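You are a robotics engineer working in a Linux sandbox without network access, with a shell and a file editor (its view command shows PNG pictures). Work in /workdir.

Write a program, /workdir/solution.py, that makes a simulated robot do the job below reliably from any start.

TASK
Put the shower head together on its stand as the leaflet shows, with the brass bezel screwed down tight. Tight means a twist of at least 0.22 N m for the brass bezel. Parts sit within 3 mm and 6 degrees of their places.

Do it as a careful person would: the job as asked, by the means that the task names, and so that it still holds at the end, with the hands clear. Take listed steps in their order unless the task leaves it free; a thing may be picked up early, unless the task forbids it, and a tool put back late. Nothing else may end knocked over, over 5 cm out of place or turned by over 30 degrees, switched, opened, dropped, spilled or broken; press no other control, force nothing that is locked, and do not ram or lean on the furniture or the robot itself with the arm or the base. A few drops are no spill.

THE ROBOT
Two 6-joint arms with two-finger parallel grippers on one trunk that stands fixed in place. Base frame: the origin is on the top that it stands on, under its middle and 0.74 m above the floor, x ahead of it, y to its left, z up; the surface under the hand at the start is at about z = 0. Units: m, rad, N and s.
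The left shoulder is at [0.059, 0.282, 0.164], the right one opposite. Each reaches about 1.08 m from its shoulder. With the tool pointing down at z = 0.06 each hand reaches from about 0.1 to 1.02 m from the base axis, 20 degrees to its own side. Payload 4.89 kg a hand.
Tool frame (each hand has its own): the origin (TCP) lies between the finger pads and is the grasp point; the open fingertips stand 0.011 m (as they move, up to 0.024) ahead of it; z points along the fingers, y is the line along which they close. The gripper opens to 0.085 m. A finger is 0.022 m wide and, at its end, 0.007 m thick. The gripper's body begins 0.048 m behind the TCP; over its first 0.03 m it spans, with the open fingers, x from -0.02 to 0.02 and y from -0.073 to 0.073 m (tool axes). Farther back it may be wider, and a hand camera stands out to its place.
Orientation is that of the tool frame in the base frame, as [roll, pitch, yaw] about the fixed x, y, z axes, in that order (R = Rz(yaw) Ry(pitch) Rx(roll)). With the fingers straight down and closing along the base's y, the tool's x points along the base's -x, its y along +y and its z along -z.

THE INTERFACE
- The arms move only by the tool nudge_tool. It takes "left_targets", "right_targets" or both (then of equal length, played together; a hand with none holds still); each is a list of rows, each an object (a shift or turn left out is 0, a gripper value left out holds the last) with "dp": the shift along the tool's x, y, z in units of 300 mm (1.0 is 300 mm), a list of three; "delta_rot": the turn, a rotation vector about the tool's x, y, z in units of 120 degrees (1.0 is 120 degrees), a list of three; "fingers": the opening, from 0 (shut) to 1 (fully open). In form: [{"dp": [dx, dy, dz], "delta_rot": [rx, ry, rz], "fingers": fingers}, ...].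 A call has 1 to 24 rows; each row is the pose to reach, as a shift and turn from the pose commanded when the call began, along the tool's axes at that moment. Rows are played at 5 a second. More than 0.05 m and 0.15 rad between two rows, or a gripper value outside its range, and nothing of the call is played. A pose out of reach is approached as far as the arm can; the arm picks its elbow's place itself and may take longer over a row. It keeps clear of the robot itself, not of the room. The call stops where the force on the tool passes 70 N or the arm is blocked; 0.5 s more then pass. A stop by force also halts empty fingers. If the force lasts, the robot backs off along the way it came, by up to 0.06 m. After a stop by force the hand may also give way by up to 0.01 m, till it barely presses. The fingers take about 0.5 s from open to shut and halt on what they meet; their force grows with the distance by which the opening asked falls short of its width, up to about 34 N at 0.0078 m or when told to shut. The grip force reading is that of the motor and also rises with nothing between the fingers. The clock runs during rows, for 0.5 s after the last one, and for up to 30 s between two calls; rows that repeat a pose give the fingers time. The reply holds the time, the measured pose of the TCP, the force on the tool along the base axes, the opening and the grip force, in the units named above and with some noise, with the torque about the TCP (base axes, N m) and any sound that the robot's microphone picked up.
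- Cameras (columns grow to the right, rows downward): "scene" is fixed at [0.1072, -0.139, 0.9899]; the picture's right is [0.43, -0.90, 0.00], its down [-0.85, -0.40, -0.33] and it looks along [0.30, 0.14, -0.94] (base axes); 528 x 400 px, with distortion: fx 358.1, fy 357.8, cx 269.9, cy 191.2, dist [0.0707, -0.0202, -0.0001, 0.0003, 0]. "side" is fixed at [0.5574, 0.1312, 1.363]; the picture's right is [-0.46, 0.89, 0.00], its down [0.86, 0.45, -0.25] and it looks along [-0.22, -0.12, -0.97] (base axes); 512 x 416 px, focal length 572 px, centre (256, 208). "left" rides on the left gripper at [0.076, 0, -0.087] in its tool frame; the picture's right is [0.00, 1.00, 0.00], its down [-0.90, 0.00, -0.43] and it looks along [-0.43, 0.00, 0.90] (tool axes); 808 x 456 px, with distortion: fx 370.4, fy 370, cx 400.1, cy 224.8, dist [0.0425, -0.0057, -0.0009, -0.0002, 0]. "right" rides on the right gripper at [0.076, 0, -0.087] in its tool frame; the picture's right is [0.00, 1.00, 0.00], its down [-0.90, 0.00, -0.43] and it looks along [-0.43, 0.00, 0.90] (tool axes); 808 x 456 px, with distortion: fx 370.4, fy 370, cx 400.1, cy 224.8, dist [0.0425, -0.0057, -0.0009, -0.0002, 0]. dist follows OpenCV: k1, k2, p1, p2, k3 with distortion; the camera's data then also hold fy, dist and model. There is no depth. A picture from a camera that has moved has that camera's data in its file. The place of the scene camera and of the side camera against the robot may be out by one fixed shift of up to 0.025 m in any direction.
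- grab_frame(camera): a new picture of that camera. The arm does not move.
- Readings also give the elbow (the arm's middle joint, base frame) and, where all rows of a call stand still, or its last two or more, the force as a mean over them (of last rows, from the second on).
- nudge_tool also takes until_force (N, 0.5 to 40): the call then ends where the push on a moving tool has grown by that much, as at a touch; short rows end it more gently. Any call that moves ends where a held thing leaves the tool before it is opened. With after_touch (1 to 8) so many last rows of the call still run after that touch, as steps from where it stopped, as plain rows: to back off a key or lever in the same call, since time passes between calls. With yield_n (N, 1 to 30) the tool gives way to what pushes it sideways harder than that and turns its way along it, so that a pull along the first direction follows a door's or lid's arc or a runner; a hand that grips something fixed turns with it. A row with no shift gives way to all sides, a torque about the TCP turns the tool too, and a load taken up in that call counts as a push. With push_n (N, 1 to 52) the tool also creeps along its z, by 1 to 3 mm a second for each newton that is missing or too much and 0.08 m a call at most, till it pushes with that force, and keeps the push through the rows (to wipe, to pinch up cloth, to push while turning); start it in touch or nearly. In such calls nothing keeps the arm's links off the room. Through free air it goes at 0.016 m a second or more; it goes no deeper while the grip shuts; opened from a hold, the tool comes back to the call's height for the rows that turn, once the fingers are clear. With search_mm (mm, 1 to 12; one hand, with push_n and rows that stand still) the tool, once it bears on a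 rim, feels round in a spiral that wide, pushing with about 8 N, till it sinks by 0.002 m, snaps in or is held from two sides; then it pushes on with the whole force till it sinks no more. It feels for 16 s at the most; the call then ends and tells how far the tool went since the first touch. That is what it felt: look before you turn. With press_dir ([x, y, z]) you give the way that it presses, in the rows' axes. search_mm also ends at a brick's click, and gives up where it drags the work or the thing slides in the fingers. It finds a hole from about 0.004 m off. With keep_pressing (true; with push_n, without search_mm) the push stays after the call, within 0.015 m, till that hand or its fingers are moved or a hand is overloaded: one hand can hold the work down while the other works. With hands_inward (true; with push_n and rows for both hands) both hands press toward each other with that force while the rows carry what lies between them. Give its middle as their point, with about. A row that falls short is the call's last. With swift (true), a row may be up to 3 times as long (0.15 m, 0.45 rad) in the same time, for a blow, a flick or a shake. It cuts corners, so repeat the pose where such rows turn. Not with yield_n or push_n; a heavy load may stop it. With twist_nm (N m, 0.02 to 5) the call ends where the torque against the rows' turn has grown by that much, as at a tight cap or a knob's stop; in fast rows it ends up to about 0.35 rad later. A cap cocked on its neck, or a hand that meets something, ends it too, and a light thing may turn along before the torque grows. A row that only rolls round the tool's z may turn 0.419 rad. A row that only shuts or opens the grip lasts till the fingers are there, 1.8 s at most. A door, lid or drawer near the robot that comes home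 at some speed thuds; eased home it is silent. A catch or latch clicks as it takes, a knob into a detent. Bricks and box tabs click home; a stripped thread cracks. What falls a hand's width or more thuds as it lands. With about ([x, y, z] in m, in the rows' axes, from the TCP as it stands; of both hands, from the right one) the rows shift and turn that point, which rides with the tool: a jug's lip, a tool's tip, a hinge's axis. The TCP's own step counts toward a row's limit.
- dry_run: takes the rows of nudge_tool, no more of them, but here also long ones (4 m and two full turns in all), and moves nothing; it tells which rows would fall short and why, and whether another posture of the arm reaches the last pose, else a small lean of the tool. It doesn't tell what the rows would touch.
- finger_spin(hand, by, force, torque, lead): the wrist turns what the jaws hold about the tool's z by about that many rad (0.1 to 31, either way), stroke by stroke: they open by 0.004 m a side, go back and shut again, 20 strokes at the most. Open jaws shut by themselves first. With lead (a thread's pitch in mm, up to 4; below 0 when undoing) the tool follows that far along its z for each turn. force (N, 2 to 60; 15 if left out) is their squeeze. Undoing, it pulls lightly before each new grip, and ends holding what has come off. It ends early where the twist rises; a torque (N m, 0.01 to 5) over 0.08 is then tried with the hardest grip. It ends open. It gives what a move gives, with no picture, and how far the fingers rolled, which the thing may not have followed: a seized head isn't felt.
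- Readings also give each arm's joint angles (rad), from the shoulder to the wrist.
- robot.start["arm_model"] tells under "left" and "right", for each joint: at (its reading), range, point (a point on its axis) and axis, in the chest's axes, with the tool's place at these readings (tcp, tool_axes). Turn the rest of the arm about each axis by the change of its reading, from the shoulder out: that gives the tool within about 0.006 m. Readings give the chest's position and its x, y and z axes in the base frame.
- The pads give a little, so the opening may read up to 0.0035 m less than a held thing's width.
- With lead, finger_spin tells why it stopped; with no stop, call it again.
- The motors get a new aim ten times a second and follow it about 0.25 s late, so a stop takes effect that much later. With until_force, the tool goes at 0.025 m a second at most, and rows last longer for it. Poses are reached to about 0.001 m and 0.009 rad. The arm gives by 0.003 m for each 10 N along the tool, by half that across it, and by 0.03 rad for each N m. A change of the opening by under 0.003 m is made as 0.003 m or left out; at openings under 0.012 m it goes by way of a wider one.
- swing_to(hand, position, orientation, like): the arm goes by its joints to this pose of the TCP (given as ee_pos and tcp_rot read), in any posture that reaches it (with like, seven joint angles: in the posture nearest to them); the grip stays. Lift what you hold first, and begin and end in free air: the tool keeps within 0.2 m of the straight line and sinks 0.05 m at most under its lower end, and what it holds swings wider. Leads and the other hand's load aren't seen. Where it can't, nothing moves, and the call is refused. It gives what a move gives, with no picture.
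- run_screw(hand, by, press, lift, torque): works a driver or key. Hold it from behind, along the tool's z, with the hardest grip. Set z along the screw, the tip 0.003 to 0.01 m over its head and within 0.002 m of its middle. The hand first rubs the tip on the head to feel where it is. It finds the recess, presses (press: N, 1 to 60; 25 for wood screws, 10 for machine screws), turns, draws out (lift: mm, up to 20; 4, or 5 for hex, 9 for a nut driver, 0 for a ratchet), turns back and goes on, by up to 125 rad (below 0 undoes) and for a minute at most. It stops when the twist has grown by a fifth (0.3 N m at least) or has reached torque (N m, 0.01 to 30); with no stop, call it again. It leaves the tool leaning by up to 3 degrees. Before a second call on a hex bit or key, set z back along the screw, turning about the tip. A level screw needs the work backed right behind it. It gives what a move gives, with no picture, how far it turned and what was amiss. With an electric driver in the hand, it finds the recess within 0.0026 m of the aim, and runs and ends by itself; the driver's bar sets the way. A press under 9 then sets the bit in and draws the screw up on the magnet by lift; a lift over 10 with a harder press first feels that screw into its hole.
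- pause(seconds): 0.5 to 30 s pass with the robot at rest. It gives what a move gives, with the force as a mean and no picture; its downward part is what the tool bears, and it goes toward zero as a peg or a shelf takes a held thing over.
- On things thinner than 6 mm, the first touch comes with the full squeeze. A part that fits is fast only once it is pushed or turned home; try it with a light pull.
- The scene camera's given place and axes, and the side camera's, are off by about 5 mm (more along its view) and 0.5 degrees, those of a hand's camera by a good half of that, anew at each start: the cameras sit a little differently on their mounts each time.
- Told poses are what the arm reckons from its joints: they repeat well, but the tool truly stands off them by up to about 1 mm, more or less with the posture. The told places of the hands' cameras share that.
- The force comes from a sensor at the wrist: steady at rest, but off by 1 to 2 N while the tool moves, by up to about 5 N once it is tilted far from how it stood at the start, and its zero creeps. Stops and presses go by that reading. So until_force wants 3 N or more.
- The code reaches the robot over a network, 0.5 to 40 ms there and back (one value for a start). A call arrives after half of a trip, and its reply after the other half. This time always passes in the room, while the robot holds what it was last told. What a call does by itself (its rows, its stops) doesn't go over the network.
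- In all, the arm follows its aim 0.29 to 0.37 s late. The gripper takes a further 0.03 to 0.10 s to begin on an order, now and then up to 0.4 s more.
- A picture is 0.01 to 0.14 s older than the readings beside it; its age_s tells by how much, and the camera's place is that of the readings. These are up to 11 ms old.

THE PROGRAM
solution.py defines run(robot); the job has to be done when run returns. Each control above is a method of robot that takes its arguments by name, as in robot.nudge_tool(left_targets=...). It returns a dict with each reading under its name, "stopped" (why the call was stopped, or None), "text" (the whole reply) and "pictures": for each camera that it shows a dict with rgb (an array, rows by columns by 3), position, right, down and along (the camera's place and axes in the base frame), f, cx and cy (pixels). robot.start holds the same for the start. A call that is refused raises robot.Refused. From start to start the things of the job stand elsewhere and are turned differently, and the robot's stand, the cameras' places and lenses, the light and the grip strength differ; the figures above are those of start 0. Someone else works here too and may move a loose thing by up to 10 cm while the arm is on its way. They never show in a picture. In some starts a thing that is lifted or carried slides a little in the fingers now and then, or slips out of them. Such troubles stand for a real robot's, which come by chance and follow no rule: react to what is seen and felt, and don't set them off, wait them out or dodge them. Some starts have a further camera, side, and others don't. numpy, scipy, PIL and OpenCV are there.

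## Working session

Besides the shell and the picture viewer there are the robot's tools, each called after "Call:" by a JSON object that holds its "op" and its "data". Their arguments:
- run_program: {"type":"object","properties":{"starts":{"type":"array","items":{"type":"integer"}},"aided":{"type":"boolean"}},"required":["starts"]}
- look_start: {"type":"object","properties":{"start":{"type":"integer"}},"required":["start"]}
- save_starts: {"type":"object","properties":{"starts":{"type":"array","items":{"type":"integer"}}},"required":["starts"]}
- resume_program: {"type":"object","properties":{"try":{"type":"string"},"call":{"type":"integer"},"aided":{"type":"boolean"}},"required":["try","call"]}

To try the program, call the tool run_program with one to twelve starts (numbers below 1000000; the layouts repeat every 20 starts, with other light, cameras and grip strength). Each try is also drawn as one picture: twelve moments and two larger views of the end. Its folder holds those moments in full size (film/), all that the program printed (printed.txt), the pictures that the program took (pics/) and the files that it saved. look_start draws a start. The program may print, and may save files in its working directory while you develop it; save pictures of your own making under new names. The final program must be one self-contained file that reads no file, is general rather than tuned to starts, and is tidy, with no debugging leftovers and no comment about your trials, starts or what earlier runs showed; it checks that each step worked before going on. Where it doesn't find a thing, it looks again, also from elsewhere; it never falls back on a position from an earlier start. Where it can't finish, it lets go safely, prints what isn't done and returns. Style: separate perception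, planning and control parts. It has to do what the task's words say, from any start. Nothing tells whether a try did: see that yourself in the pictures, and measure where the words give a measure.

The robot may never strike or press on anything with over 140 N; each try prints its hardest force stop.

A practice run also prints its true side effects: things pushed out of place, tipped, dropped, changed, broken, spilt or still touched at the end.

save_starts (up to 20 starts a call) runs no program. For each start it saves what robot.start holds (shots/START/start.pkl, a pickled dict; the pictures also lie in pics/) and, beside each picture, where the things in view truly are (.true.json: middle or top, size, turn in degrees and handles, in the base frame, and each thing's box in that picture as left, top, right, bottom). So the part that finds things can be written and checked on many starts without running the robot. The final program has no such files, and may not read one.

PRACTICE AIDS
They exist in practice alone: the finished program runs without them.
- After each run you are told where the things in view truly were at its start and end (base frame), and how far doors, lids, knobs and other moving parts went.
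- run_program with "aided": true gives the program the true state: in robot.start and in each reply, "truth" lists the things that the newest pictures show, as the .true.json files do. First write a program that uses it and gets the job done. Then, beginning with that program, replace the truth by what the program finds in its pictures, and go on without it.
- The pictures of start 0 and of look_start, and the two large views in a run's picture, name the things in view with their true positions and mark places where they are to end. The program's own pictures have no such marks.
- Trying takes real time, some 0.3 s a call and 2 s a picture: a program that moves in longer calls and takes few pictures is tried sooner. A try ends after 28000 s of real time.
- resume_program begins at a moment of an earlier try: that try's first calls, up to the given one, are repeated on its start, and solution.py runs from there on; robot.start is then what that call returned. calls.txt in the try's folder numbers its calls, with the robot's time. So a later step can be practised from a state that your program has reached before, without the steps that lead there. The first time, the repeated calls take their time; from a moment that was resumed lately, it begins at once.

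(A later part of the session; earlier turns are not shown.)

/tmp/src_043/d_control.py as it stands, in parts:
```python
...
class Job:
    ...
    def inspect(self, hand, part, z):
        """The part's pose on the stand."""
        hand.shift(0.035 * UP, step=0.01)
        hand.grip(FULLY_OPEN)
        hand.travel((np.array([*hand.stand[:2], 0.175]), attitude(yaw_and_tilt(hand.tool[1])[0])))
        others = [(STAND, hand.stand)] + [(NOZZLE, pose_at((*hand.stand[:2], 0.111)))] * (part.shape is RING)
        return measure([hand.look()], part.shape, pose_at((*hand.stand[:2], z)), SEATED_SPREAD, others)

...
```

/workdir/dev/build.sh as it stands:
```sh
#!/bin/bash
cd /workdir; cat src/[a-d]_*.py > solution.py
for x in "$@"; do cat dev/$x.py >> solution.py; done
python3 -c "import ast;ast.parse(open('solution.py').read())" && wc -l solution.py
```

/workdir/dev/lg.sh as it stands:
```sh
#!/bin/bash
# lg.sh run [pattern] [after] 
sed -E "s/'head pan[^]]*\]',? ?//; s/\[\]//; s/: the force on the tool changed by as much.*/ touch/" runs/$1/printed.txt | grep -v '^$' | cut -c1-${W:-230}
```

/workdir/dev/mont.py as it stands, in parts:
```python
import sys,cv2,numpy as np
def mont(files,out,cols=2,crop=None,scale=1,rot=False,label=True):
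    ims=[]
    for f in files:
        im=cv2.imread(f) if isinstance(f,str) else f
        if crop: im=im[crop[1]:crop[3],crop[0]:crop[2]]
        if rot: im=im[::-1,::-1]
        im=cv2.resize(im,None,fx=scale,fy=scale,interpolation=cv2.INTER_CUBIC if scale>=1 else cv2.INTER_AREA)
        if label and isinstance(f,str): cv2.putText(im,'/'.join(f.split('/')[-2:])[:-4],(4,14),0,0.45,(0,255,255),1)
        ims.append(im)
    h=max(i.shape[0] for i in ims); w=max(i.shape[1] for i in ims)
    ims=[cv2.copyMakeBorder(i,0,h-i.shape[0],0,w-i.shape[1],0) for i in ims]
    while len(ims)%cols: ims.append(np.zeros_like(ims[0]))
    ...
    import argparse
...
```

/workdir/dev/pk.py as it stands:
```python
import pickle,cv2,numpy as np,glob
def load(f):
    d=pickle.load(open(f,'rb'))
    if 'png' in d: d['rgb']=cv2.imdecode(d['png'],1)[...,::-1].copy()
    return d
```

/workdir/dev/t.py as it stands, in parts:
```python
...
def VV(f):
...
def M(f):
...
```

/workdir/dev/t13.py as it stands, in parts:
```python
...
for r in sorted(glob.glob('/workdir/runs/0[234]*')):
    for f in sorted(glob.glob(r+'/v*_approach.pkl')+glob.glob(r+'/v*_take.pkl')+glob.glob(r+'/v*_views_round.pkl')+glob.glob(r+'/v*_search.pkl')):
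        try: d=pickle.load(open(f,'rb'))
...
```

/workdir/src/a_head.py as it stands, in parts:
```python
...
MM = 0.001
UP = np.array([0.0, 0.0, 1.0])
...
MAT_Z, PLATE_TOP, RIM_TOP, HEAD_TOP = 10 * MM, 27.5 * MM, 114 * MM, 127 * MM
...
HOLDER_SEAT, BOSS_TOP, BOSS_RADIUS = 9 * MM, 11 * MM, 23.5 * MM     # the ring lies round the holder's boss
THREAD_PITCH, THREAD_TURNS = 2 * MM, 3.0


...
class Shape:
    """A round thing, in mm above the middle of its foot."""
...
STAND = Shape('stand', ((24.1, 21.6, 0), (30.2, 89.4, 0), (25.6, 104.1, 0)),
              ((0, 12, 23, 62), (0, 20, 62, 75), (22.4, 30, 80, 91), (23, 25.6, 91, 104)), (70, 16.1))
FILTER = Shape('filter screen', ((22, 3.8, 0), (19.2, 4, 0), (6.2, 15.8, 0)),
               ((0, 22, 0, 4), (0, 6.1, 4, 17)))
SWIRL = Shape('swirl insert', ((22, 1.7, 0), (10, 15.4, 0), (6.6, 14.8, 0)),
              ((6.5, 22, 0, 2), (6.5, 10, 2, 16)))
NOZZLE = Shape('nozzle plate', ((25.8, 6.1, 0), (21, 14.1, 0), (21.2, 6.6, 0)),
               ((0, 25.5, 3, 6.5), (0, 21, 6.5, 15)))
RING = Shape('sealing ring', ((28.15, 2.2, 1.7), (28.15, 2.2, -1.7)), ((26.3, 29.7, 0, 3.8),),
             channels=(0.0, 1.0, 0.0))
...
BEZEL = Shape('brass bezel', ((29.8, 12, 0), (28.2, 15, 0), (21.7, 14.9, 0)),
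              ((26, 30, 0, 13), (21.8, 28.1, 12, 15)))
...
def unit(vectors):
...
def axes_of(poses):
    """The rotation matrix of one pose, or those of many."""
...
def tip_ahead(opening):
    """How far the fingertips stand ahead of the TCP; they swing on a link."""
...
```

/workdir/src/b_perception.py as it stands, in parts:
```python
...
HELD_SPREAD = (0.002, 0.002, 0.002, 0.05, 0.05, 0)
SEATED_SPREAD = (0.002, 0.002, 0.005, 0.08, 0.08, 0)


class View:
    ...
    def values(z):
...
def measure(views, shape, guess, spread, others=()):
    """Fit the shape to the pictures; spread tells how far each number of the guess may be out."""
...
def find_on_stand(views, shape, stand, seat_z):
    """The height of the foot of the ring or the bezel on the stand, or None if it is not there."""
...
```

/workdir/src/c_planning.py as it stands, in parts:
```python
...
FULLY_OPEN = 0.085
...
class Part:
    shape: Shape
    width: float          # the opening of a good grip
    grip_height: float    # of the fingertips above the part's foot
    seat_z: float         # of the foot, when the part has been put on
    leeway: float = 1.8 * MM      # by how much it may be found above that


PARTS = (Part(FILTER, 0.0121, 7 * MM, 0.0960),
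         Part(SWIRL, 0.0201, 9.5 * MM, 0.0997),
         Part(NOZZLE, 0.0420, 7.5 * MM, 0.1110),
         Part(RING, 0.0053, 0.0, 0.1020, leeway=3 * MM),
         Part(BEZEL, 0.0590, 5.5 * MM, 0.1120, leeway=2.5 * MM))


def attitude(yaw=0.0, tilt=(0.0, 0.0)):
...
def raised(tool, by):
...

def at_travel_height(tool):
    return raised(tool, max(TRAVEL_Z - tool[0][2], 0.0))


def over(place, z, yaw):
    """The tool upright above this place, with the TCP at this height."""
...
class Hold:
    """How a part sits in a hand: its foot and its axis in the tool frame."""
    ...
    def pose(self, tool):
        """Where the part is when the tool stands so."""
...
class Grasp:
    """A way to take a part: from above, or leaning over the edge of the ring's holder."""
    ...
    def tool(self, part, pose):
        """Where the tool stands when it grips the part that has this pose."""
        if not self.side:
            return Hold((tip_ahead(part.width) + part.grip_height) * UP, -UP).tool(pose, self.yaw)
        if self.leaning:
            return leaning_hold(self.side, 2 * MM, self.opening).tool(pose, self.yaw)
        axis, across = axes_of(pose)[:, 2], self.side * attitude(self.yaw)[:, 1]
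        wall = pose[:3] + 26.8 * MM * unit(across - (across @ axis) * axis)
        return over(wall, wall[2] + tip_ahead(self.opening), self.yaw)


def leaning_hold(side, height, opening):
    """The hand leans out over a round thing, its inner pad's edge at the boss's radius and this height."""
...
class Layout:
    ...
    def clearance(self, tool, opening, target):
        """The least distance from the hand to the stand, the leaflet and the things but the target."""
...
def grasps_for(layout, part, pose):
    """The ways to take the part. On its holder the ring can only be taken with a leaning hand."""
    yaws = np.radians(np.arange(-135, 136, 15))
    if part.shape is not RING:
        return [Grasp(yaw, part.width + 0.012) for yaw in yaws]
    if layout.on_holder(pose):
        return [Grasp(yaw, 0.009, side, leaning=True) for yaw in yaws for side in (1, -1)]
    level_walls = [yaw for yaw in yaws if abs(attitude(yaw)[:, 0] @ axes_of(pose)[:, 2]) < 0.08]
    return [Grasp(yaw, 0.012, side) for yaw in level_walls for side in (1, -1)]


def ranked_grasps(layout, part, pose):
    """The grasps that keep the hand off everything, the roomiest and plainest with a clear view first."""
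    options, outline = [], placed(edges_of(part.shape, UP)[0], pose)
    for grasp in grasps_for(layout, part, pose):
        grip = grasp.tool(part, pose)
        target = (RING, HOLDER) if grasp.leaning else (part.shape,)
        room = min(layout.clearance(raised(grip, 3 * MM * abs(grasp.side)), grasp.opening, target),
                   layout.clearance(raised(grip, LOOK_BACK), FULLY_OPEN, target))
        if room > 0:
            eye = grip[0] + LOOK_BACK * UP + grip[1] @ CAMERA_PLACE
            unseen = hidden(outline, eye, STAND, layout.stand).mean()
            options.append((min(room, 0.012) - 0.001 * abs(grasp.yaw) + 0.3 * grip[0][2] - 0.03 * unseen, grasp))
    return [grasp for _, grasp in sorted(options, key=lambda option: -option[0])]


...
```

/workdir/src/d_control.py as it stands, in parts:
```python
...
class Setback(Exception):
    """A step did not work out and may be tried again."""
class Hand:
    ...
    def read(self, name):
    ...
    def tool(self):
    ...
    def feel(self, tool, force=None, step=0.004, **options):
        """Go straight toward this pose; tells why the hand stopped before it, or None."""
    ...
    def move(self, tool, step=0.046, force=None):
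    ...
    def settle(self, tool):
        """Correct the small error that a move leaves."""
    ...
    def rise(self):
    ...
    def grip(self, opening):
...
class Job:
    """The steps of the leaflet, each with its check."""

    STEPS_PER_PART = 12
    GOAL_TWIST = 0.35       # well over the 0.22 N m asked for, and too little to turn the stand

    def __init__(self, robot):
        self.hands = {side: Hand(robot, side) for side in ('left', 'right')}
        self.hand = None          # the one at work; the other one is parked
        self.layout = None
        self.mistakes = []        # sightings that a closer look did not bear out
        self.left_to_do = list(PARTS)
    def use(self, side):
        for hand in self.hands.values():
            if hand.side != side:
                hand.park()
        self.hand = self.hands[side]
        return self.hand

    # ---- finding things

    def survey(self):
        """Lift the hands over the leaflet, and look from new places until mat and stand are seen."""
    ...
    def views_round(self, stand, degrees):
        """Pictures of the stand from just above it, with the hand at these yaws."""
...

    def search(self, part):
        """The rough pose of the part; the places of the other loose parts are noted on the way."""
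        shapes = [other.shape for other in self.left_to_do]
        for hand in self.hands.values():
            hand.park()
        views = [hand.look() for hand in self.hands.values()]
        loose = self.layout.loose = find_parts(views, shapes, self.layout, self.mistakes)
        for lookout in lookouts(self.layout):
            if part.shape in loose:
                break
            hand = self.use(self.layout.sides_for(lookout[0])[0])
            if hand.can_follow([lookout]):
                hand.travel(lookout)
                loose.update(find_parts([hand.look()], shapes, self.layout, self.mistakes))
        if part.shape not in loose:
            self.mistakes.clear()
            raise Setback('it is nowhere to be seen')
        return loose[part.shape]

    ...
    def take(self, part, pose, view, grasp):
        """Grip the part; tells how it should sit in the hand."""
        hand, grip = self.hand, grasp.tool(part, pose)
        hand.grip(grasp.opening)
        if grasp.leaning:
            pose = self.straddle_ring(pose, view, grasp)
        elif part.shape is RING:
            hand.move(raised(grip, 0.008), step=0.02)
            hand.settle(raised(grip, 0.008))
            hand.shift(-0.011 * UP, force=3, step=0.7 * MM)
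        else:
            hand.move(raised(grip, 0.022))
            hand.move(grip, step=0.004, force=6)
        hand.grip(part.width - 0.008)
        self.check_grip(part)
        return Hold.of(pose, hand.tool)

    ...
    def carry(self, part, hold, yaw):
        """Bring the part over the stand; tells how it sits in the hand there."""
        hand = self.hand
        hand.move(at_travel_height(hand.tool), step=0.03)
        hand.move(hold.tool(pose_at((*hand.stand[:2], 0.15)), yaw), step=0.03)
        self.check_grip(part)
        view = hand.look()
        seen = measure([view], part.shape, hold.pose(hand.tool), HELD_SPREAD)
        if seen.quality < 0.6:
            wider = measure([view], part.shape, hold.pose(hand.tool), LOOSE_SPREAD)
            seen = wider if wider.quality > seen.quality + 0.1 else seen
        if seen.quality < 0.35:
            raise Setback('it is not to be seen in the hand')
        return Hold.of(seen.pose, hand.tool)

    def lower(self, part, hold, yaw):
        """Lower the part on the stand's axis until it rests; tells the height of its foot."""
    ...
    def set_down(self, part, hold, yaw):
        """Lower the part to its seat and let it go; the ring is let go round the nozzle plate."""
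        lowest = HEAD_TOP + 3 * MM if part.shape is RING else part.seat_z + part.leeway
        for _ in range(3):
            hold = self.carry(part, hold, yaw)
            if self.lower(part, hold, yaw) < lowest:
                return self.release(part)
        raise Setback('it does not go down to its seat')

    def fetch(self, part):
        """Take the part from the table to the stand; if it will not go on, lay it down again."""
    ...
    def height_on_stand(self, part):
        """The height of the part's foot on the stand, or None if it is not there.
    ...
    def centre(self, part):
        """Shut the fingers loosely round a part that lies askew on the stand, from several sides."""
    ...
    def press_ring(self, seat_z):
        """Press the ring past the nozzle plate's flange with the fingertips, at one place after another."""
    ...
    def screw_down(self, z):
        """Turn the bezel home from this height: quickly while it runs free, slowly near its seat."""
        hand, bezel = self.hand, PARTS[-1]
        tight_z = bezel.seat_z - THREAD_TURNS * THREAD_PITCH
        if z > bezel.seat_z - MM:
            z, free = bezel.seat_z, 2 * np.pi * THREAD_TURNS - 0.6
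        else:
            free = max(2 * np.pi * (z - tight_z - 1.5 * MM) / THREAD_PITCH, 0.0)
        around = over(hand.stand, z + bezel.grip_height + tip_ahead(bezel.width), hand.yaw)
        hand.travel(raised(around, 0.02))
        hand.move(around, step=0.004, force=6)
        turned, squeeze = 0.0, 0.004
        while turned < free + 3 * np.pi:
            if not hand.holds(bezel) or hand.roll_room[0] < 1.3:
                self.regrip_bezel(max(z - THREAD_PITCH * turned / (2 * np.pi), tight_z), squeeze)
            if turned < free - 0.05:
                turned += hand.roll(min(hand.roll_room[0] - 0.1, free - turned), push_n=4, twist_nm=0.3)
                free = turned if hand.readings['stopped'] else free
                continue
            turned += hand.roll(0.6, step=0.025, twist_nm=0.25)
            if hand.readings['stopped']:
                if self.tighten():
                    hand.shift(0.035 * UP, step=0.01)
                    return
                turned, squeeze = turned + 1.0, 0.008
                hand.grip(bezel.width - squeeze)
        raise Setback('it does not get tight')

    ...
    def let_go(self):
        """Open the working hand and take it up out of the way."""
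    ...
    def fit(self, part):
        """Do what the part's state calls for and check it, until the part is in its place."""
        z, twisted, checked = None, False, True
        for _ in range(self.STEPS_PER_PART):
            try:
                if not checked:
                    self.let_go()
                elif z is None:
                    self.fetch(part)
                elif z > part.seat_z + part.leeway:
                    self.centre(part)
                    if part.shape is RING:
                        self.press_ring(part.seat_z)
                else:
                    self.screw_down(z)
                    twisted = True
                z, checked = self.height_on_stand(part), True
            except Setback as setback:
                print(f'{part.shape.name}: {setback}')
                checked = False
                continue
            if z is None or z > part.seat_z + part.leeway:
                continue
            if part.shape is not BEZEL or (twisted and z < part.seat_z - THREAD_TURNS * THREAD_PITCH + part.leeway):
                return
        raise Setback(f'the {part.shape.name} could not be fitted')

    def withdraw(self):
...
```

```bash
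cd /workdir; cat > dev/t14.py <<'E'
from t import *
import pickle
out={}
for r in sorted(glob.glob('/workdir/runs/04[46]_*'))[int(sys.argv[1])::2]:
    for f in sorted(glob.glob(r+'/m_*_carry_*')):
        m,v=M(f)
        if m['sh'] is STAND or m['view'] in out.get(r,[]): continue
        out.setdefault(r,[]).append(m['view']); st=v.d['stand']; t0=time.time()
        s=measure([v],STAND,st,(0.003,0.003,0,0,0,0.01),[(m['sh'],m['pose'])])
        s2=measure([v],STAND,st+[0.03,0.02,0,0,0,0],(0.003,0.003,0,0,0,0.01),[(m['sh'],m['pose'])])
        print(r[-7:],m['view'],m['shape'][:4],'q=%.2f'%s.quality,((s.pose-st)[:2]*1e3).round(1),'off q=%.2f'%s2.quality,'%.1fs'%(time.time()-t0))
E
cd dev; (python3 t14.py 0 > /tmp/a & python3 t14.py 1 > /tmp/b; wait); cat /tmp/a /tmp/b | sort | awk '{$2="";print}' | paste - - | cut -c1-150
```

```text
tart172  filt q=0.78 [-0.1 0.1] off q=0.05 0.6s	tart172  nozz q=0.56 [1.9 0.1] off q=0.06 0.5s
tart172  bras q=0.69 [0.4 0.2] off q=0.09 0.5s	tart172  bras q=0.70 [0.2 0.1] off q=0.07 0.9s
tart172  bras q=0.69 [0.2 0.1] off q=0.05 0.9s	tart172  bras q=0.68 [0.3 0.2] off q=0.06 1.0s
tart172  bras q=0.67 [0.1 0. ] off q=0.04 0.7s	tart172  bras q=0.69 [0.1 0.3] off q=0.11 0.6s
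tart173  filt q=0.77 [ 0.1 -0.1] off q=0.09 1.0s	tart173  swir q=0.79 [-0.1 -0.3] off q=-0.04 1.2s
tart173  nozz q=0.72 [ 0.4 -0.1] off q=-0.04 0.7s	tart173  seal q=0.73 [ 0.4 -0.1] off q=0.07 0.6s
tart173  seal q=0.75 [ 0.5 -0.3] off q=0.17 1.0s	tart173  seal q=0.75 [ 0.2 -0.2] off q=0.14 0.5s
tart173  seal q=0.70 [ 0.5 -0.1] off q=0.07 1.1s	tart173  seal q=0.75 [ 0.4 -0.2] off q=0.08 0.7s
tart173  bras q=0.82 [ 1.2 -0.1] off q=0.12 0.7s	tart173  bras q=0.82 [1.4 0. ] off q=0.09 0.8s
tart174  filt q=0.85 [-0.1 -0.3] off q=0.04 0.6s	tart174  seal q=0.70 [-0.1 0.2] off q=0.08 0.6s
tart174  bras q=0.71 [ 0.1 -0.2] off q=0.05 0.8s	tart175  swir q=0.77 [-0. 0.] off q=0.03 0.9s
tart175  nozz q=0.69 [1.5 0.2] off q=0.11 0.9s	tart175  seal q=0.63 [0.2 0.1] off q=0.07 1.3s
tart175  bras q=0.67 [1.2 0. ] off q=0.08 1.3s	tart176  swir q=0.74 [-0.6 0.7] off q=0.02 1.1s
tart176  swir q=0.74 [-0.1 1. ] off q=0.01 0.9s	tart176  seal q=0.68 [ 0.2 -0.1] off q=0.11 1.1s
tart177  filt q=0.80 [ 0.1 -0.5] off q=0.01 1.1s	tart177  nozz q=0.75 [-0.3 -0.3] off q=0.04 0.7s
tart177  seal q=0.63 [ 0.3 -0.1] off q=0.01 0.8s	tart178  swir q=0.82 [-0.3 0.1] off q=0.03 1.3s
tart178  nozz q=0.68 [ 1. -0.3] off q=0.09 1.1s	tart178  seal q=0.75 [-0. -0.2] off q=-0.06 0.7s
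tart178  bras q=0.81 [ 0.7 -0.1] off q=0.11 0.6s	tart179  filt q=0.72 [-0.1 -0.5] off q=0.07 0.9s
tart179  swir q=0.73 [-0.1 -0.5] off q=0.05 1.0s	tart179  nozz q=0.80 [-0.2 -0. ] off q=0.11 0.7s
tart179  bras q=0.70 [1.3 0. ] off q=0.08 0.7s	tart180  nozz q=0.79 [-0.1 0.1] off q=0.11 0.8s
tart180  seal q=0.68 [1. 0.3] off q=0.13 1.2s	tart180  bras q=0.67 [ 1. -0.] off q=0.07 0.9s
tart181  nozz q=0.80 [-0.2 -0. ] off q=0.06 0.9s	tart181  seal q=0.68 [1.2 0.4] off q=0.15 0.5s
tart181  bras q=0.74 [ 1.1 -0.1] off q=0.08 0.6s	tart182  nozz q=0.70 [ 1.5 -0. ] off q=0.08 0.6s
tart182  bras q=0.68 [ 1.4 -0.2] off q=0.11 1.2s	tart183  nozz q=0.66 [-0.1 -0.2] off q=0.04 0.6s
tart183  seal q=0.66 [ 1.8 -0.9] off q=0.08 1.2s	tart183  bras q=0.71 [ 1.4 -0.4] off q=0.11 1.6s
tart184  nozz q=0.73 [ 0.2 -0.3] off q=0.06 0.9s	tart184  seal q=0.60 [0.1 0.1] off q=-0.05 0.6s
tart184  bras q=0.74 [ 0.9 -0.2] off q=0.07 0.7s	tart185  nozz q=0.71 [-0.3 -0. ] off q=0.08 0.9s
tart185  seal q=0.77 [ 0.3 -0.4] off q=0.07 0.7s	tart185  bras q=0.79 [ 1.2 -0.3] off q=0.10 1.0s
tart186  nozz q=0.68 [-0.1 -0.1] off q=0.06 1.1s	tart186  seal q=0.61 [0.1 0. ] off q=-0.03 0.6s
tart186  bras q=0.76 [ 1. -0.2] off q=0.07 0.9s	tart187  nozz q=0.71 [ 0. -0.1] off q=0.07 1.2s
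tart187  seal q=0.74 [ 0.1 -0.1] off q=-0.08 1.0s	tart187  bras q=0.82 [1.6 0.1] off q=0.11 0.9s
tart188  nozz q=0.71 [-0.5 -0.4] off q=0.07 1.2s	tart188  bras q=0.71 [0.3 0.5] off q=0.06 1.2s
tart189  nozz q=0.60 [ 0.1 -0.3] off q=0.09 0.6s	tart189  seal q=0.52 [-0.1 0.4] off q=-0.03 0.7s
tart189  bras q=0.59 [1.3 0. ] off q=0.03 0.6s	tart190  nozz q=0.61 [ 0.3 -0.2] off q=0.04 1.0s
tart190  seal q=0.67 [-0.1 -0.5] off q=0.11 0.9s	tart190  bras q=0.67 [ 1.8 -0.2] off q=0.08 0.9s
tart191  nozz q=0.56 [ 1.6 -0.1] off q=0.09 0.5s	tart191  seal q=0.73 [-0. 0.5] off q=0.01 0.9s
tart191  bras q=0.84 [1.3 0. ] off q=0.09 0.6s	
```

```bash
cd /workdir; dev/lg.sh 046_start188 | sed -n '/take brass bezel right . 412/,/ 225.6 r/p' | cut -c1-200; python3 - <<'E'
import pickle,glob
for g in sorted(glob.glob('/workdir/runs/046_start188/v*.pkl'))[-14:]:
    d=pickle.load(open(g,'rb')); print(g[-24:],d['side'],(d['stand'][:2]*1e3).round(1),[(t['name'][:6],t['centre']) for t in d['truth'] if t['name'][:3] in('noz','bra')])
E
```

```text
EVT take brass bezel right [ 412.1 -135.3    9.5] [0. 0.] yaw 90 0 False [([0.411, -0.136, 0.018], [0.01, 0.025], 0)]
    210.5 r grip<take<fetch n=1  p=[ 415.8 -137.7   83.2] yaw=90 F=[ 0.  -0.2  0.2] Tz=0.01 w=71.1 
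    211.4 r feel<move<take n=1  p=[ 411.9 -135.7   56.3] yaw=90 F=[-0.3  0.3  0.1] Tz=0.01 w=71.1 
    213.2 r feel<move<take n=6 {'until_force': 6} p=[ 412.6 -134.7   34.1] yaw=90 F=[-0.1 -0.1  0.2] Tz=0.01 w=71.1 
    214.2 r grip<take<fetch n=1  p=[ 412.4 -134.8   33.9] yaw=90 F=[-0.5  0.2  0.4] Tz=0.00 w=58.8 
    215.4 r feel<move<fetch n=3  p=[ 412.  -134.8   42.1] yaw=90 F=[-0.3  0.2 -1.2] Tz=-0.01 w=58.8 
    217.0 r feel<move<carry n=5  p=[ 411.4 -134.9  180.6] yaw=90 F=[-0.4  0.2 -1.1] Tz=-0.02 w=58.8 
    218.8 r feel<move<carry n=5  p=[337.4 -33.1 174. ] yaw=90 F=[ 0.  -0.1 -0.7] Tz=0.00 w=58.8 
  look v043_carry right t=219 real=343
  measure carry brass bezel q=0.89 [ 0.3383 -0.0331  0.15  ] tilt [-0.7  0. ] vs guess [1.2 0.5 0.5] truth [([0.337, -0.034, 0.157], [0.15, 0.165], 0)]
    220.2 r feel<move<lower n=2  p=[334.9 -35.4 156.1] yaw=90 F=[-0.1  0.2 -1. ] Tz=0.01 w=58.8 
    221.0 r feel<move<settle n=1  p=[335.1 -35.5 156.9] yaw=90 F=[ 0.   0.5 -1. ] Tz=-0.01 w=58.8 
    221.8 r feel<move<settle n=1  p=[335.2 -34.9 157.5] yaw=90 F=[-0.3  0.1 -1. ] Tz=-0.01 w=58.8 
    224.7 r feel<shift<lower n=13 {'until_force': 4} p=[335.2 -34.8 138.6] yaw=90 F=[-0.2  0.2  0.6] Tz=0.01 w=58.5 ['stopped in row 12 (right hand) touch
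EVT lowered brass bezel 114.6
    225.6 r feel<move<carry n=2  p=[335.6 -35.4 180.3] yaw=90 F=[-0.6  0.  -0.3] Tz=-0.01 w=50.4 ['stopped in row 2 (right hand): the held thing left the tool; the commanded pose is now the measured o
188/v034_views_round.pkl left [334.6 -35.9] [('nozzle', [0.336, -0.036, 0.119]), ('brass ', [0.444, -0.227, 0.018])]
start188/v035_search.pkl left [334.6 -35.9] [('nozzle', [0.336, -0.036, 0.119]), ('brass ', [0.444, -0.227, 0.018])]
start188/v036_search.pkl right [336.1 -34.7] [('nozzle', [0.336, -0.036, 0.119]), ('brass ', [0.444, -0.227, 0.018])]
art188/v037_approach.pkl right [336.1 -34.7] [('nozzle', [0.336, -0.036, 0.119]), ('brass ', [0.444, -0.227, 0.018])]
188/v038_views_round.pkl right [336.1 -34.7] [('nozzle', [0.336, -0.036, 0.119]), ('brass ', [0.411, -0.136, 0.018])]
188/v039_views_round.pkl right [336.1 -34.7] [('nozzle', [0.336, -0.036, 0.119]), ('brass ', [0.411, -0.136, 0.018])]
start188/v040_search.pkl left [334.6 -35.9] [('nozzle', [0.336, -0.036, 0.119]), ('brass ', [0.411, -0.136, 0.018])]
start188/v041_search.pkl right [336.1 -34.7] [('nozzle', [0.336, -0.036, 0.119]), ('brass ', [0.411, -0.136, 0.018])]
art188/v042_approach.pkl right [336.1 -34.7] [('nozzle', [0.336, -0.036, 0.119]), ('brass ', [0.411, -0.136, 0.018])]
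_start188/v043_carry.pkl right [336.1 -34.7] [('nozzle', [0.336, -0.036, 0.119]), ('brass ', [0.337, -0.034, 0.157])]
188/v044_views_round.pkl right [336.1 -34.7] [('nozzle', [0.337, -0.036, 0.119]), ('brass ', [0.338, -0.036, 0.119])]
188/v045_views_round.pkl right [336.1 -34.7] [('nozzle', [0.337, -0.036, 0.119]), ('brass ', [0.338, -0.036, 0.119])]
188/v046_views_round.pkl right [336.1 -34.7] [('nozzle', [0.337, -0.035, 0.118]), ('brass ', [0.337, -0.036, 0.113])]
188/v047_views_round.pkl right [336.1 -34.7] [('nozzle', [0.337, -0.035, 0.118]), ('brass ', [0.337, -0.036, 0.113])]
```

```bash
cd /workdir; grep -h "EVT lowered brass" runs/04*/printed.txt | awk '{print $NF}' | sort -n | tr '\n' ' '; echo; for p in filter swirl nozzle sealing; do grep -h "EVT lowered $p" runs/04*/printed.txt | awk '{print $NF}' | sort -n | tr '\n' ' '; echo; done
cat > dev/t15.py <<'E'
from t import *
import dataclasses
FOOT=dataclasses.replace(STAND,circles=STAND.circles[:1],solids=STAND.solids+((0,30,91,117),))
for r in sorted(glob.glob('/workdir/runs/04[46]_*'))[int(sys.argv[1])::2]:
    fs=sorted(glob.glob(r+'/v*_views_round.pkl'))[6:]
    o=[];o2=[]
    for a,b in list(zip(fs[::2],fs[1::2]))[-4:]:
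        vs=[VV(a),VV(b)]; st=vs[0].d['stand']
        s=measure(vs,FOOT,st,(0.003,0.003,0,0,0,0.02)); o.append('%s%.2f %s'%(vs[0].d['side'][0],s.quality,((s.pose-st)[:2]*1e3).round(1)))
    print(r[-3:],' | '.join(o))
E
cd dev; (python3 t15.py 0 > /tmp/a & python3 t15.py 1 > /tmp/b; wait); cat /tmp/a /tmp/b | sort
```

```text
111.8 112.1 112.2 112.2 112.2 112.2 112.2 112.3 112.4 112.5 112.5 112.5 112.6 112.6 112.8 112.8 114.6 114.9 119.5 121.1 124.0 125.1 125.6 127.2 
94.9 95.2 95.3 95.4 95.4 
97.4 97.6 98.7 100.1 100.1 113.8 
109.9 110.2 110.5 110.5 110.6 110.6 110.7 110.7 110.8 110.8 110.9 110.9 110.9 111.0 111.0 111.0 111.2 111.4 
115.0 115.4 123.9 125.9 126.0 126.2 126.3 126.5 126.9 127.0 127.1 127.2 127.6 128.0 128.2 128.2 128.2 128.3 128.4 128.5 
172 r0.57 [0.  0.1] | l0.68 [0.  0.4] | l0.70 [0.1 0.3] | l0.69 [-0.3  0.1]
173 r0.85 [ 0.1 -0. ] | r0.85 [-0.   0.1] | r0.85 [0. 0.] | r0.85 [ 0.1 -0.2]
174 r0.68 [ 0. -0.] | r0.65 [0.1 0.1] | r0.67 [0.  0.1] | r0.68 [-0.   0.6]
175 r0.61 [0.3 0.2] | r0.64 [ 0.2 -0.1] | r0.67 [0.1 0.2] | r0.67 [0.3 0.1]
176 r0.68 [-0.5 -0.8] | r0.63 [-0.2 -0. ] | r0.68 [-0.3 -0.4]
177 r0.70 [ 0.2 -0.1] | l0.81 [-0.3 -0.3] | l0.83 [ 0.1 -0.5] | r0.71 [ 0.1 -0.2]
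178 r0.84 [ 0.1 -0.2] | r0.83 [-0.1 -0.3] | r0.86 [0.2 0.1] | r0.84 [-0.1  0.3]
179 r0.71 [0.1 0.1] | r0.75 [ 0.1 -0. ] | r0.76 [-0.1 -0. ] | r0.78 [ 0.1 -0.3]
180 r0.65 [-0.   0.1] | r0.63 [-0.1  0.1] | r0.65 [-0.1  0.1] | r0.64 [-0.1  0.3]
181 r0.73 [0.1 0. ] | r0.71 [ 0.  -0.1] | r0.72 [-0.1  0.1] | r0.72 [ 0.3 -0. ]
182 l0.77 [ 0.1 -0.3] | l0.76 [ 0.  -0.2] | r0.69 [-0.2 -0. ] | r0.70 [ 0.2 -0. ]
183 r0.65 [ 0.1 -0.4] | r0.67 [-0.1 -0.4] | r0.67 [-0.  -0.2] | r0.68 [-0.2 -0.5]
184 r0.68 [ 0.1 -0.2] | r0.68 [-0.1 -0.2] | r0.68 [-0.2 -0.3] | r0.66 [ 0.1 -0.2]
185 r0.82 [ 0.1 -0.2] | r0.82 [ 0.  -0.3] | r0.82 [ 0.2 -0.3] | r0.82 [ 0.1 -0.4]
186 r0.73 [ 0.  -0.1] | r0.75 [-0.  -0.2] | r0.75 [ 0.  -0.1] | r0.75 [-0.   0.2]
187 r0.82 [-0.  -0.1] | r0.82 [-0.  -0.3] | r0.83 [ 0.3 -0.1] | r0.84 [0.4 0.2]
188 l0.65 [-0.  -0.7] | r0.80 [-0.   0.2] | r0.80 [ 2.5 -1.1] | r0.82 [ 2.  -0.8]
189 r0.60 [ 0.2 -0.2] | r0.61 [ 0.2 -0.3] | r0.62 [-0.  -0.2] | r0.62 [-0.1 -0.3]
190 r0.66 [ 0.  -0.2] | r0.65 [-0.  -0.2] | r0.66 [-0. -0.] | r0.67 [ 0.3 -0. ]
191 l0.51 [-0.3 -0.1] | r0.82 [-0.  -0.2] | r0.82 [ 0.  -0.1] | r0.83 [-0.1 -0.4]
```

```bash
cd /workdir; cp -r src /tmp/src_046; python3 - <<'E'
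def sub(f,a,b):
    s=open(f).read(); assert s.count(a)==1,(f,a,s.count(a)); open(f,'w').write(s.replace(a,b))
A='src/a_head.py'; P='src/b_perception.py'; C='src/c_planning.py'; D='src/d_control.py'
sub(A,"FILTER = Shape(","STAND_FOOT = Shape('foot of the stand', STAND.circles[:1], STAND.solids + ((0, 30, 91, 117),), STAND.square)\nFILTER = Shape(")
sub(P,"SEATED_SPREAD = (0.002, 0.002, 0.005, 0.08, 0.08, 0)\n","SEATED_SPREAD = (0.002, 0.002, 0.005, 0.08, 0.08, 0)\nSTAND_SPREAD = (0.004, 0.004, 0, 0, 0, 0.04)\n")
sub(C,'''        if not self.side:
            return Hold((tip_ahead(part.width) + part.grip_height) * UP, -UP).tool(pose, self.yaw)
        if self.leaning:
            return leaning_hold(self.side, 2 * MM, self.opening).tool(pose, self.yaw)
        axis, across = axes_of(pose)[:, 2], self.side * attitude(self.yaw)[:, 1]
        wall = pose[:3] + 26.8 * MM * unit(across - (across @ axis) * axis)
        return over(wall, wall[2] + tip_ahead(self.opening), self.yaw)
''','''        if self.leaning:
            return leaning_hold(self.side, 2 * MM, self.opening).tool(pose, self.yaw)
        foot = np.array([0, -self.side * 27 * MM, tip_ahead(part.width) + part.grip_height])
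        return Hold(foot, -UP).tool(pose, self.yaw)
''')
sub(C,'''    level_walls = [yaw for yaw in yaws if abs(attitude(yaw)[:, 0] @ axes_of(pose)[:, 2]) < 0.08]
    return [Grasp(yaw, 0.012, side) for yaw in level_walls for side in (1, -1)]
''','''    return [Grasp(yaw, 0.012, side) for yaw in yaws for side in (1, -1)
            if side * attitude(yaw, pose[3:5])[2, 1] > -0.05]
''')
sub(C,'''    """The ways to take the part. On its holder the ring can only be taken with a leaning hand."""
''','''    """The ways to take the part: the ring with a leaning hand on its holder, else by its upper half."""
''')
sub(C,"layout.clearance(raised(grip, 3 * MM * abs(grasp.side)), grasp.opening, target)","layout.clearance(backed(grip, 3 * MM * abs(grasp.side)), grasp.opening, target)")
sub(C,'''def at_travel_height(tool):''','''def backed(tool, by):
    return tool[0] - by * tool[1][:, 2], tool[1]


def at_travel_height(tool):''')
sub(D,'''            hand.move(raised(grip, 0.008), step=0.02)
            hand.settle(raised(grip, 0.008))
            hand.shift(-0.011 * UP, force=3, step=0.7 * MM)
        else:
            hand.move(raised(grip, 0.022))
''','''            hand.move(backed(grip, 0.008), step=0.02)
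            hand.settle(backed(grip, 0.008))
            hand.feel(backed(grip, -0.003), force=3, step=0.7 * MM)
        else:
            hand.move(backed(grip, 0.022))
''')
sub(D,'''    def search(self, part):''','''    def check_stand(self):
        """Look at the stand from two sides and follow it if it has been shifted; tells the pictures."""
        hand, guess = self.hand, self.hand.stand
        for _ in range(3):
            views = self.views_round(guess, (60, -60))
            seen = measure(views, STAND_FOOT, guess, STAND_SPREAD)
            if seen.quality > 0.4:
                break
            guess = self.survey().stand
            self.use(hand.side)
        else:
            raise Setback('the stand is not clearly seen')
        shift = seen.pose - hand.stand
        if np.linalg.norm(shift[:2]) > 0.8 * MM:
            for other in self.hands.values():
                other.stand = other.stand + shift
            self.layout.stand = hand.stand
        return views

    def search(self, part):''')
sub(D,'''            raise Setback('it is not to be seen in the hand')
''','''            raise Setback('it is not to be seen in the hand')
        if measure([view], STAND, hand.stand, STAND_SPREAD, [(part.shape, seen.pose)]).quality < 0.3:
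            raise Setback('the stand is no longer under it')
''')
sub(D,'''        hand = self.hand
        if part.shape in (RING, BEZEL):
            hand.rise()
            hand.grip(FULLY_OPEN)
            return find_on_stand(self.views_round(hand.stand, (60, -60)), part.shape, hand.stand, part.seat_z)
''','''        hand, views = self.hand, self.check_stand()
        if part.shape in (RING, BEZEL):
            return find_on_stand(views, part.shape, hand.stand, part.seat_z)
''')
sub(D,'''                if not checked:
                    self.let_go()
                elif z is None:
''','''                if not checked:
                    pass
                elif z is None:
''')
sub(D,'''                z, checked = self.height_on_stand(part), True
''','''                self.let_go()
                z, checked = self.height_on_stand(part), True
''')
sub(D,'''        """Lower the part to its seat and let it go; the ring is let go round the nozzle plate."""
        lowest = HEAD_TOP + 3 * MM if part.shape is RING else part.seat_z + part.leeway
        for _ in range(3):
            hold = self.carry(part, hold, yaw)
            if self.lower(part, hold, yaw) < lowest:
''','''        """Lower the part until it is on its seat, or well round or in the head, and let it go."""
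        for _ in range(3):
            hold = self.carry(part, hold, yaw)
            if self.lower(part, hold, yaw) < part.release_z:
''')
sub(C,'''    leeway: float = 1.8 * MM      # by how much it may be found above that


PARTS = (Part(FILTER, 0.0121, 7 * MM, 0.0960),
         Part(SWIRL, 0.0201, 9.5 * MM, 0.0997),
         Part(NOZZLE, 0.0420, 7.5 * MM, 0.1110),
         Part(RING, 0.0053, 0.0, 0.1020, leeway=3 * MM),
         Part(BEZEL, 0.0590, 5.5 * MM, 0.1120, leeway=2.5 * MM))
''','''    release_z: float      # it is let go only with its foot lower than this
    leeway: float = 1.8 * MM      # by how much it may be found above its seat


PARTS = (Part(FILTER, 0.0121, 7 * MM, 0.0960, 0.0978),
         Part(SWIRL, 0.0201, 9.5 * MM, 0.0997, 0.1015),
         Part(NOZZLE, 0.0420, 7.5 * MM, 0.1110, 0.1128),
         Part(RING, 0.0053, 0.0, 0.1020, 0.130, leeway=3 * MM),
         Part(BEZEL, 0.0590, 5.5 * MM, 0.1120, 0.1165, leeway=2.5 * MM))
''')
sub(D,"STEPS_PER_PART = 12","STEPS_PER_PART = 20")
E
sed -n '/def let_go/,$p' src/d_control.py
```

```text
    def let_go(self):
        """Open the working hand and take it up out of the way."""
        if self.hand and self.hand.opening < FULLY_OPEN - 0.003:
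            self.hand.grip(self.hand.opening + 0.008)
            self.hand.rise()
            self.hand.grip(FULLY_OPEN)

    def fit(self, part):
        """Do what the part's state calls for and check it, until the part is in its place."""
        z, twisted, checked = None, False, True
        for _ in range(self.STEPS_PER_PART):
            try:
                if not checked:
                    pass
                elif z is None:
                    self.fetch(part)
                elif z > part.seat_z + part.leeway:
                    self.centre(part)
                    if part.shape is RING:
                        self.press_ring(part.seat_z)
                else:
                    self.screw_down(z)
                    twisted = True
                self.let_go()
                z, checked = self.height_on_stand(part), True
            except Setback as setback:
                print(f'{part.shape.name}: {setback}')
                checked = False
                continue
            if z is None or z > part.seat_z + part.leeway:
                continue
            if part.shape is not BEZEL or (twisted and z < part.seat_z - THREAD_TURNS * THREAD_PITCH + part.leeway):
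                return
        raise Setback(f'the {part.shape.name} could not be fitted')

    def withdraw(self):
        for step in (self.let_go, *(hand.park for hand in self.hands.values())):
            try:
                step()
            except Setback as setback:
                print(setback)


def run(robot):
    job = Job(robot)
    try:
        job.begin()
        while job.left_to_do:
            job.fit(job.left_to_do[0])
            print(f'The {job.left_to_do.pop(0).shape.name} is in its place.')
    except Setback as setback:
        print(f'Stopped: {setback}. Not done:', ', '.join(part.shape.name for part in job.left_to_do))
    finally:
        job.withdraw()
```

```bash
cd /workdir; python3 - <<'E'
D='src/d_control.py'
s=open(D).read()
a=s.index('    def fit(self, part):'); b=s.index('    def withdraw(self):')
s=s[:a]+'''    def inspect(self, part):
        """Get the hand clear, and tell the height of the part's foot on the stand, or None."""
        for _ in range(3):
            try:
                self.let_go()
                return self.height_on_stand(part)
            except Setback as setback:
                print(f'Checking the {part.shape.name}: {setback}')
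        raise Setback(f'the {part.shape.name} could not be checked')

    def fit(self, part):
        """Do what the part's state calls for and check it, until the part is in its place."""
        z, loose = None, part.shape is BEZEL
        home_z = TIGHT_Z if loose else part.seat_z
        for _ in range(self.STEPS_PER_PART):
            try:
                if z is None:
                    self.fetch(part)
                elif z > part.seat_z + part.leeway:
                    self.centre(part)
                    if part.shape is RING:
                        self.press_ring(part.seat_z)
                else:
                    self.screw_down(z)
                    loose = False
            except Setback as setback:
                print(f'{part.shape.name}: {setback}')
            z = self.inspect(part)
            if z is not None and z < home_z + part.leeway and not loose:
                return
        raise Setback(f'the {part.shape.name} could not be fitted')

'''+s[b:]
s=s.replace("STEPS_PER_PART = 20","STEPS_PER_PART = 12")
s=s.replace("        tight_z = bezel.seat_z - THREAD_TURNS * THREAD_PITCH\n","")
s=s.replace("z, free = bezel.seat_z, 2 * np.pi * THREAD_TURNS - 0.6","z, free = bezel.seat_z, 2 * np.pi * (bezel.seat_z - TIGHT_Z) / THREAD_PITCH - 0.6")
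s=s.replace("tight_z","TIGHT_Z")
open(D,'w').write(s)
A='src/a_head.py'
s=open(A).read()
s=s.replace("THREAD_PITCH, THREAD_TURNS = 2 * MM, 3.0\n","THREAD_PITCH, TIGHT_Z = 2 * MM, 106 * MM                            # the bezel's foot, when it is home\n")
open(A,'w').write(s)
E
grep -n "TIGHT_Z\|THREAD_T" src/*.py; dev/build.sh shim
```

```text
src/a_head.py:25:THREAD_PITCH, TIGHT_Z = 2 * MM, 106 * MM                            # the bezel's foot, when it is home
src/d_control.py:426:            z, free = bezel.seat_z, 2 * np.pi * (bezel.seat_z - TIGHT_Z) / THREAD_PITCH - 0.6
src/d_control.py:428:            free = max(2 * np.pi * (z - TIGHT_Z - 1.5 * MM) / THREAD_PITCH, 0.0)
src/d_control.py:435:                self.regrip_bezel(max(z - THREAD_PITCH * turned / (2 * np.pi), TIGHT_Z), squeeze)
src/d_control.py:471:        home_z = TIGHT_Z if loose else part.seat_z
1264 solution.py
```

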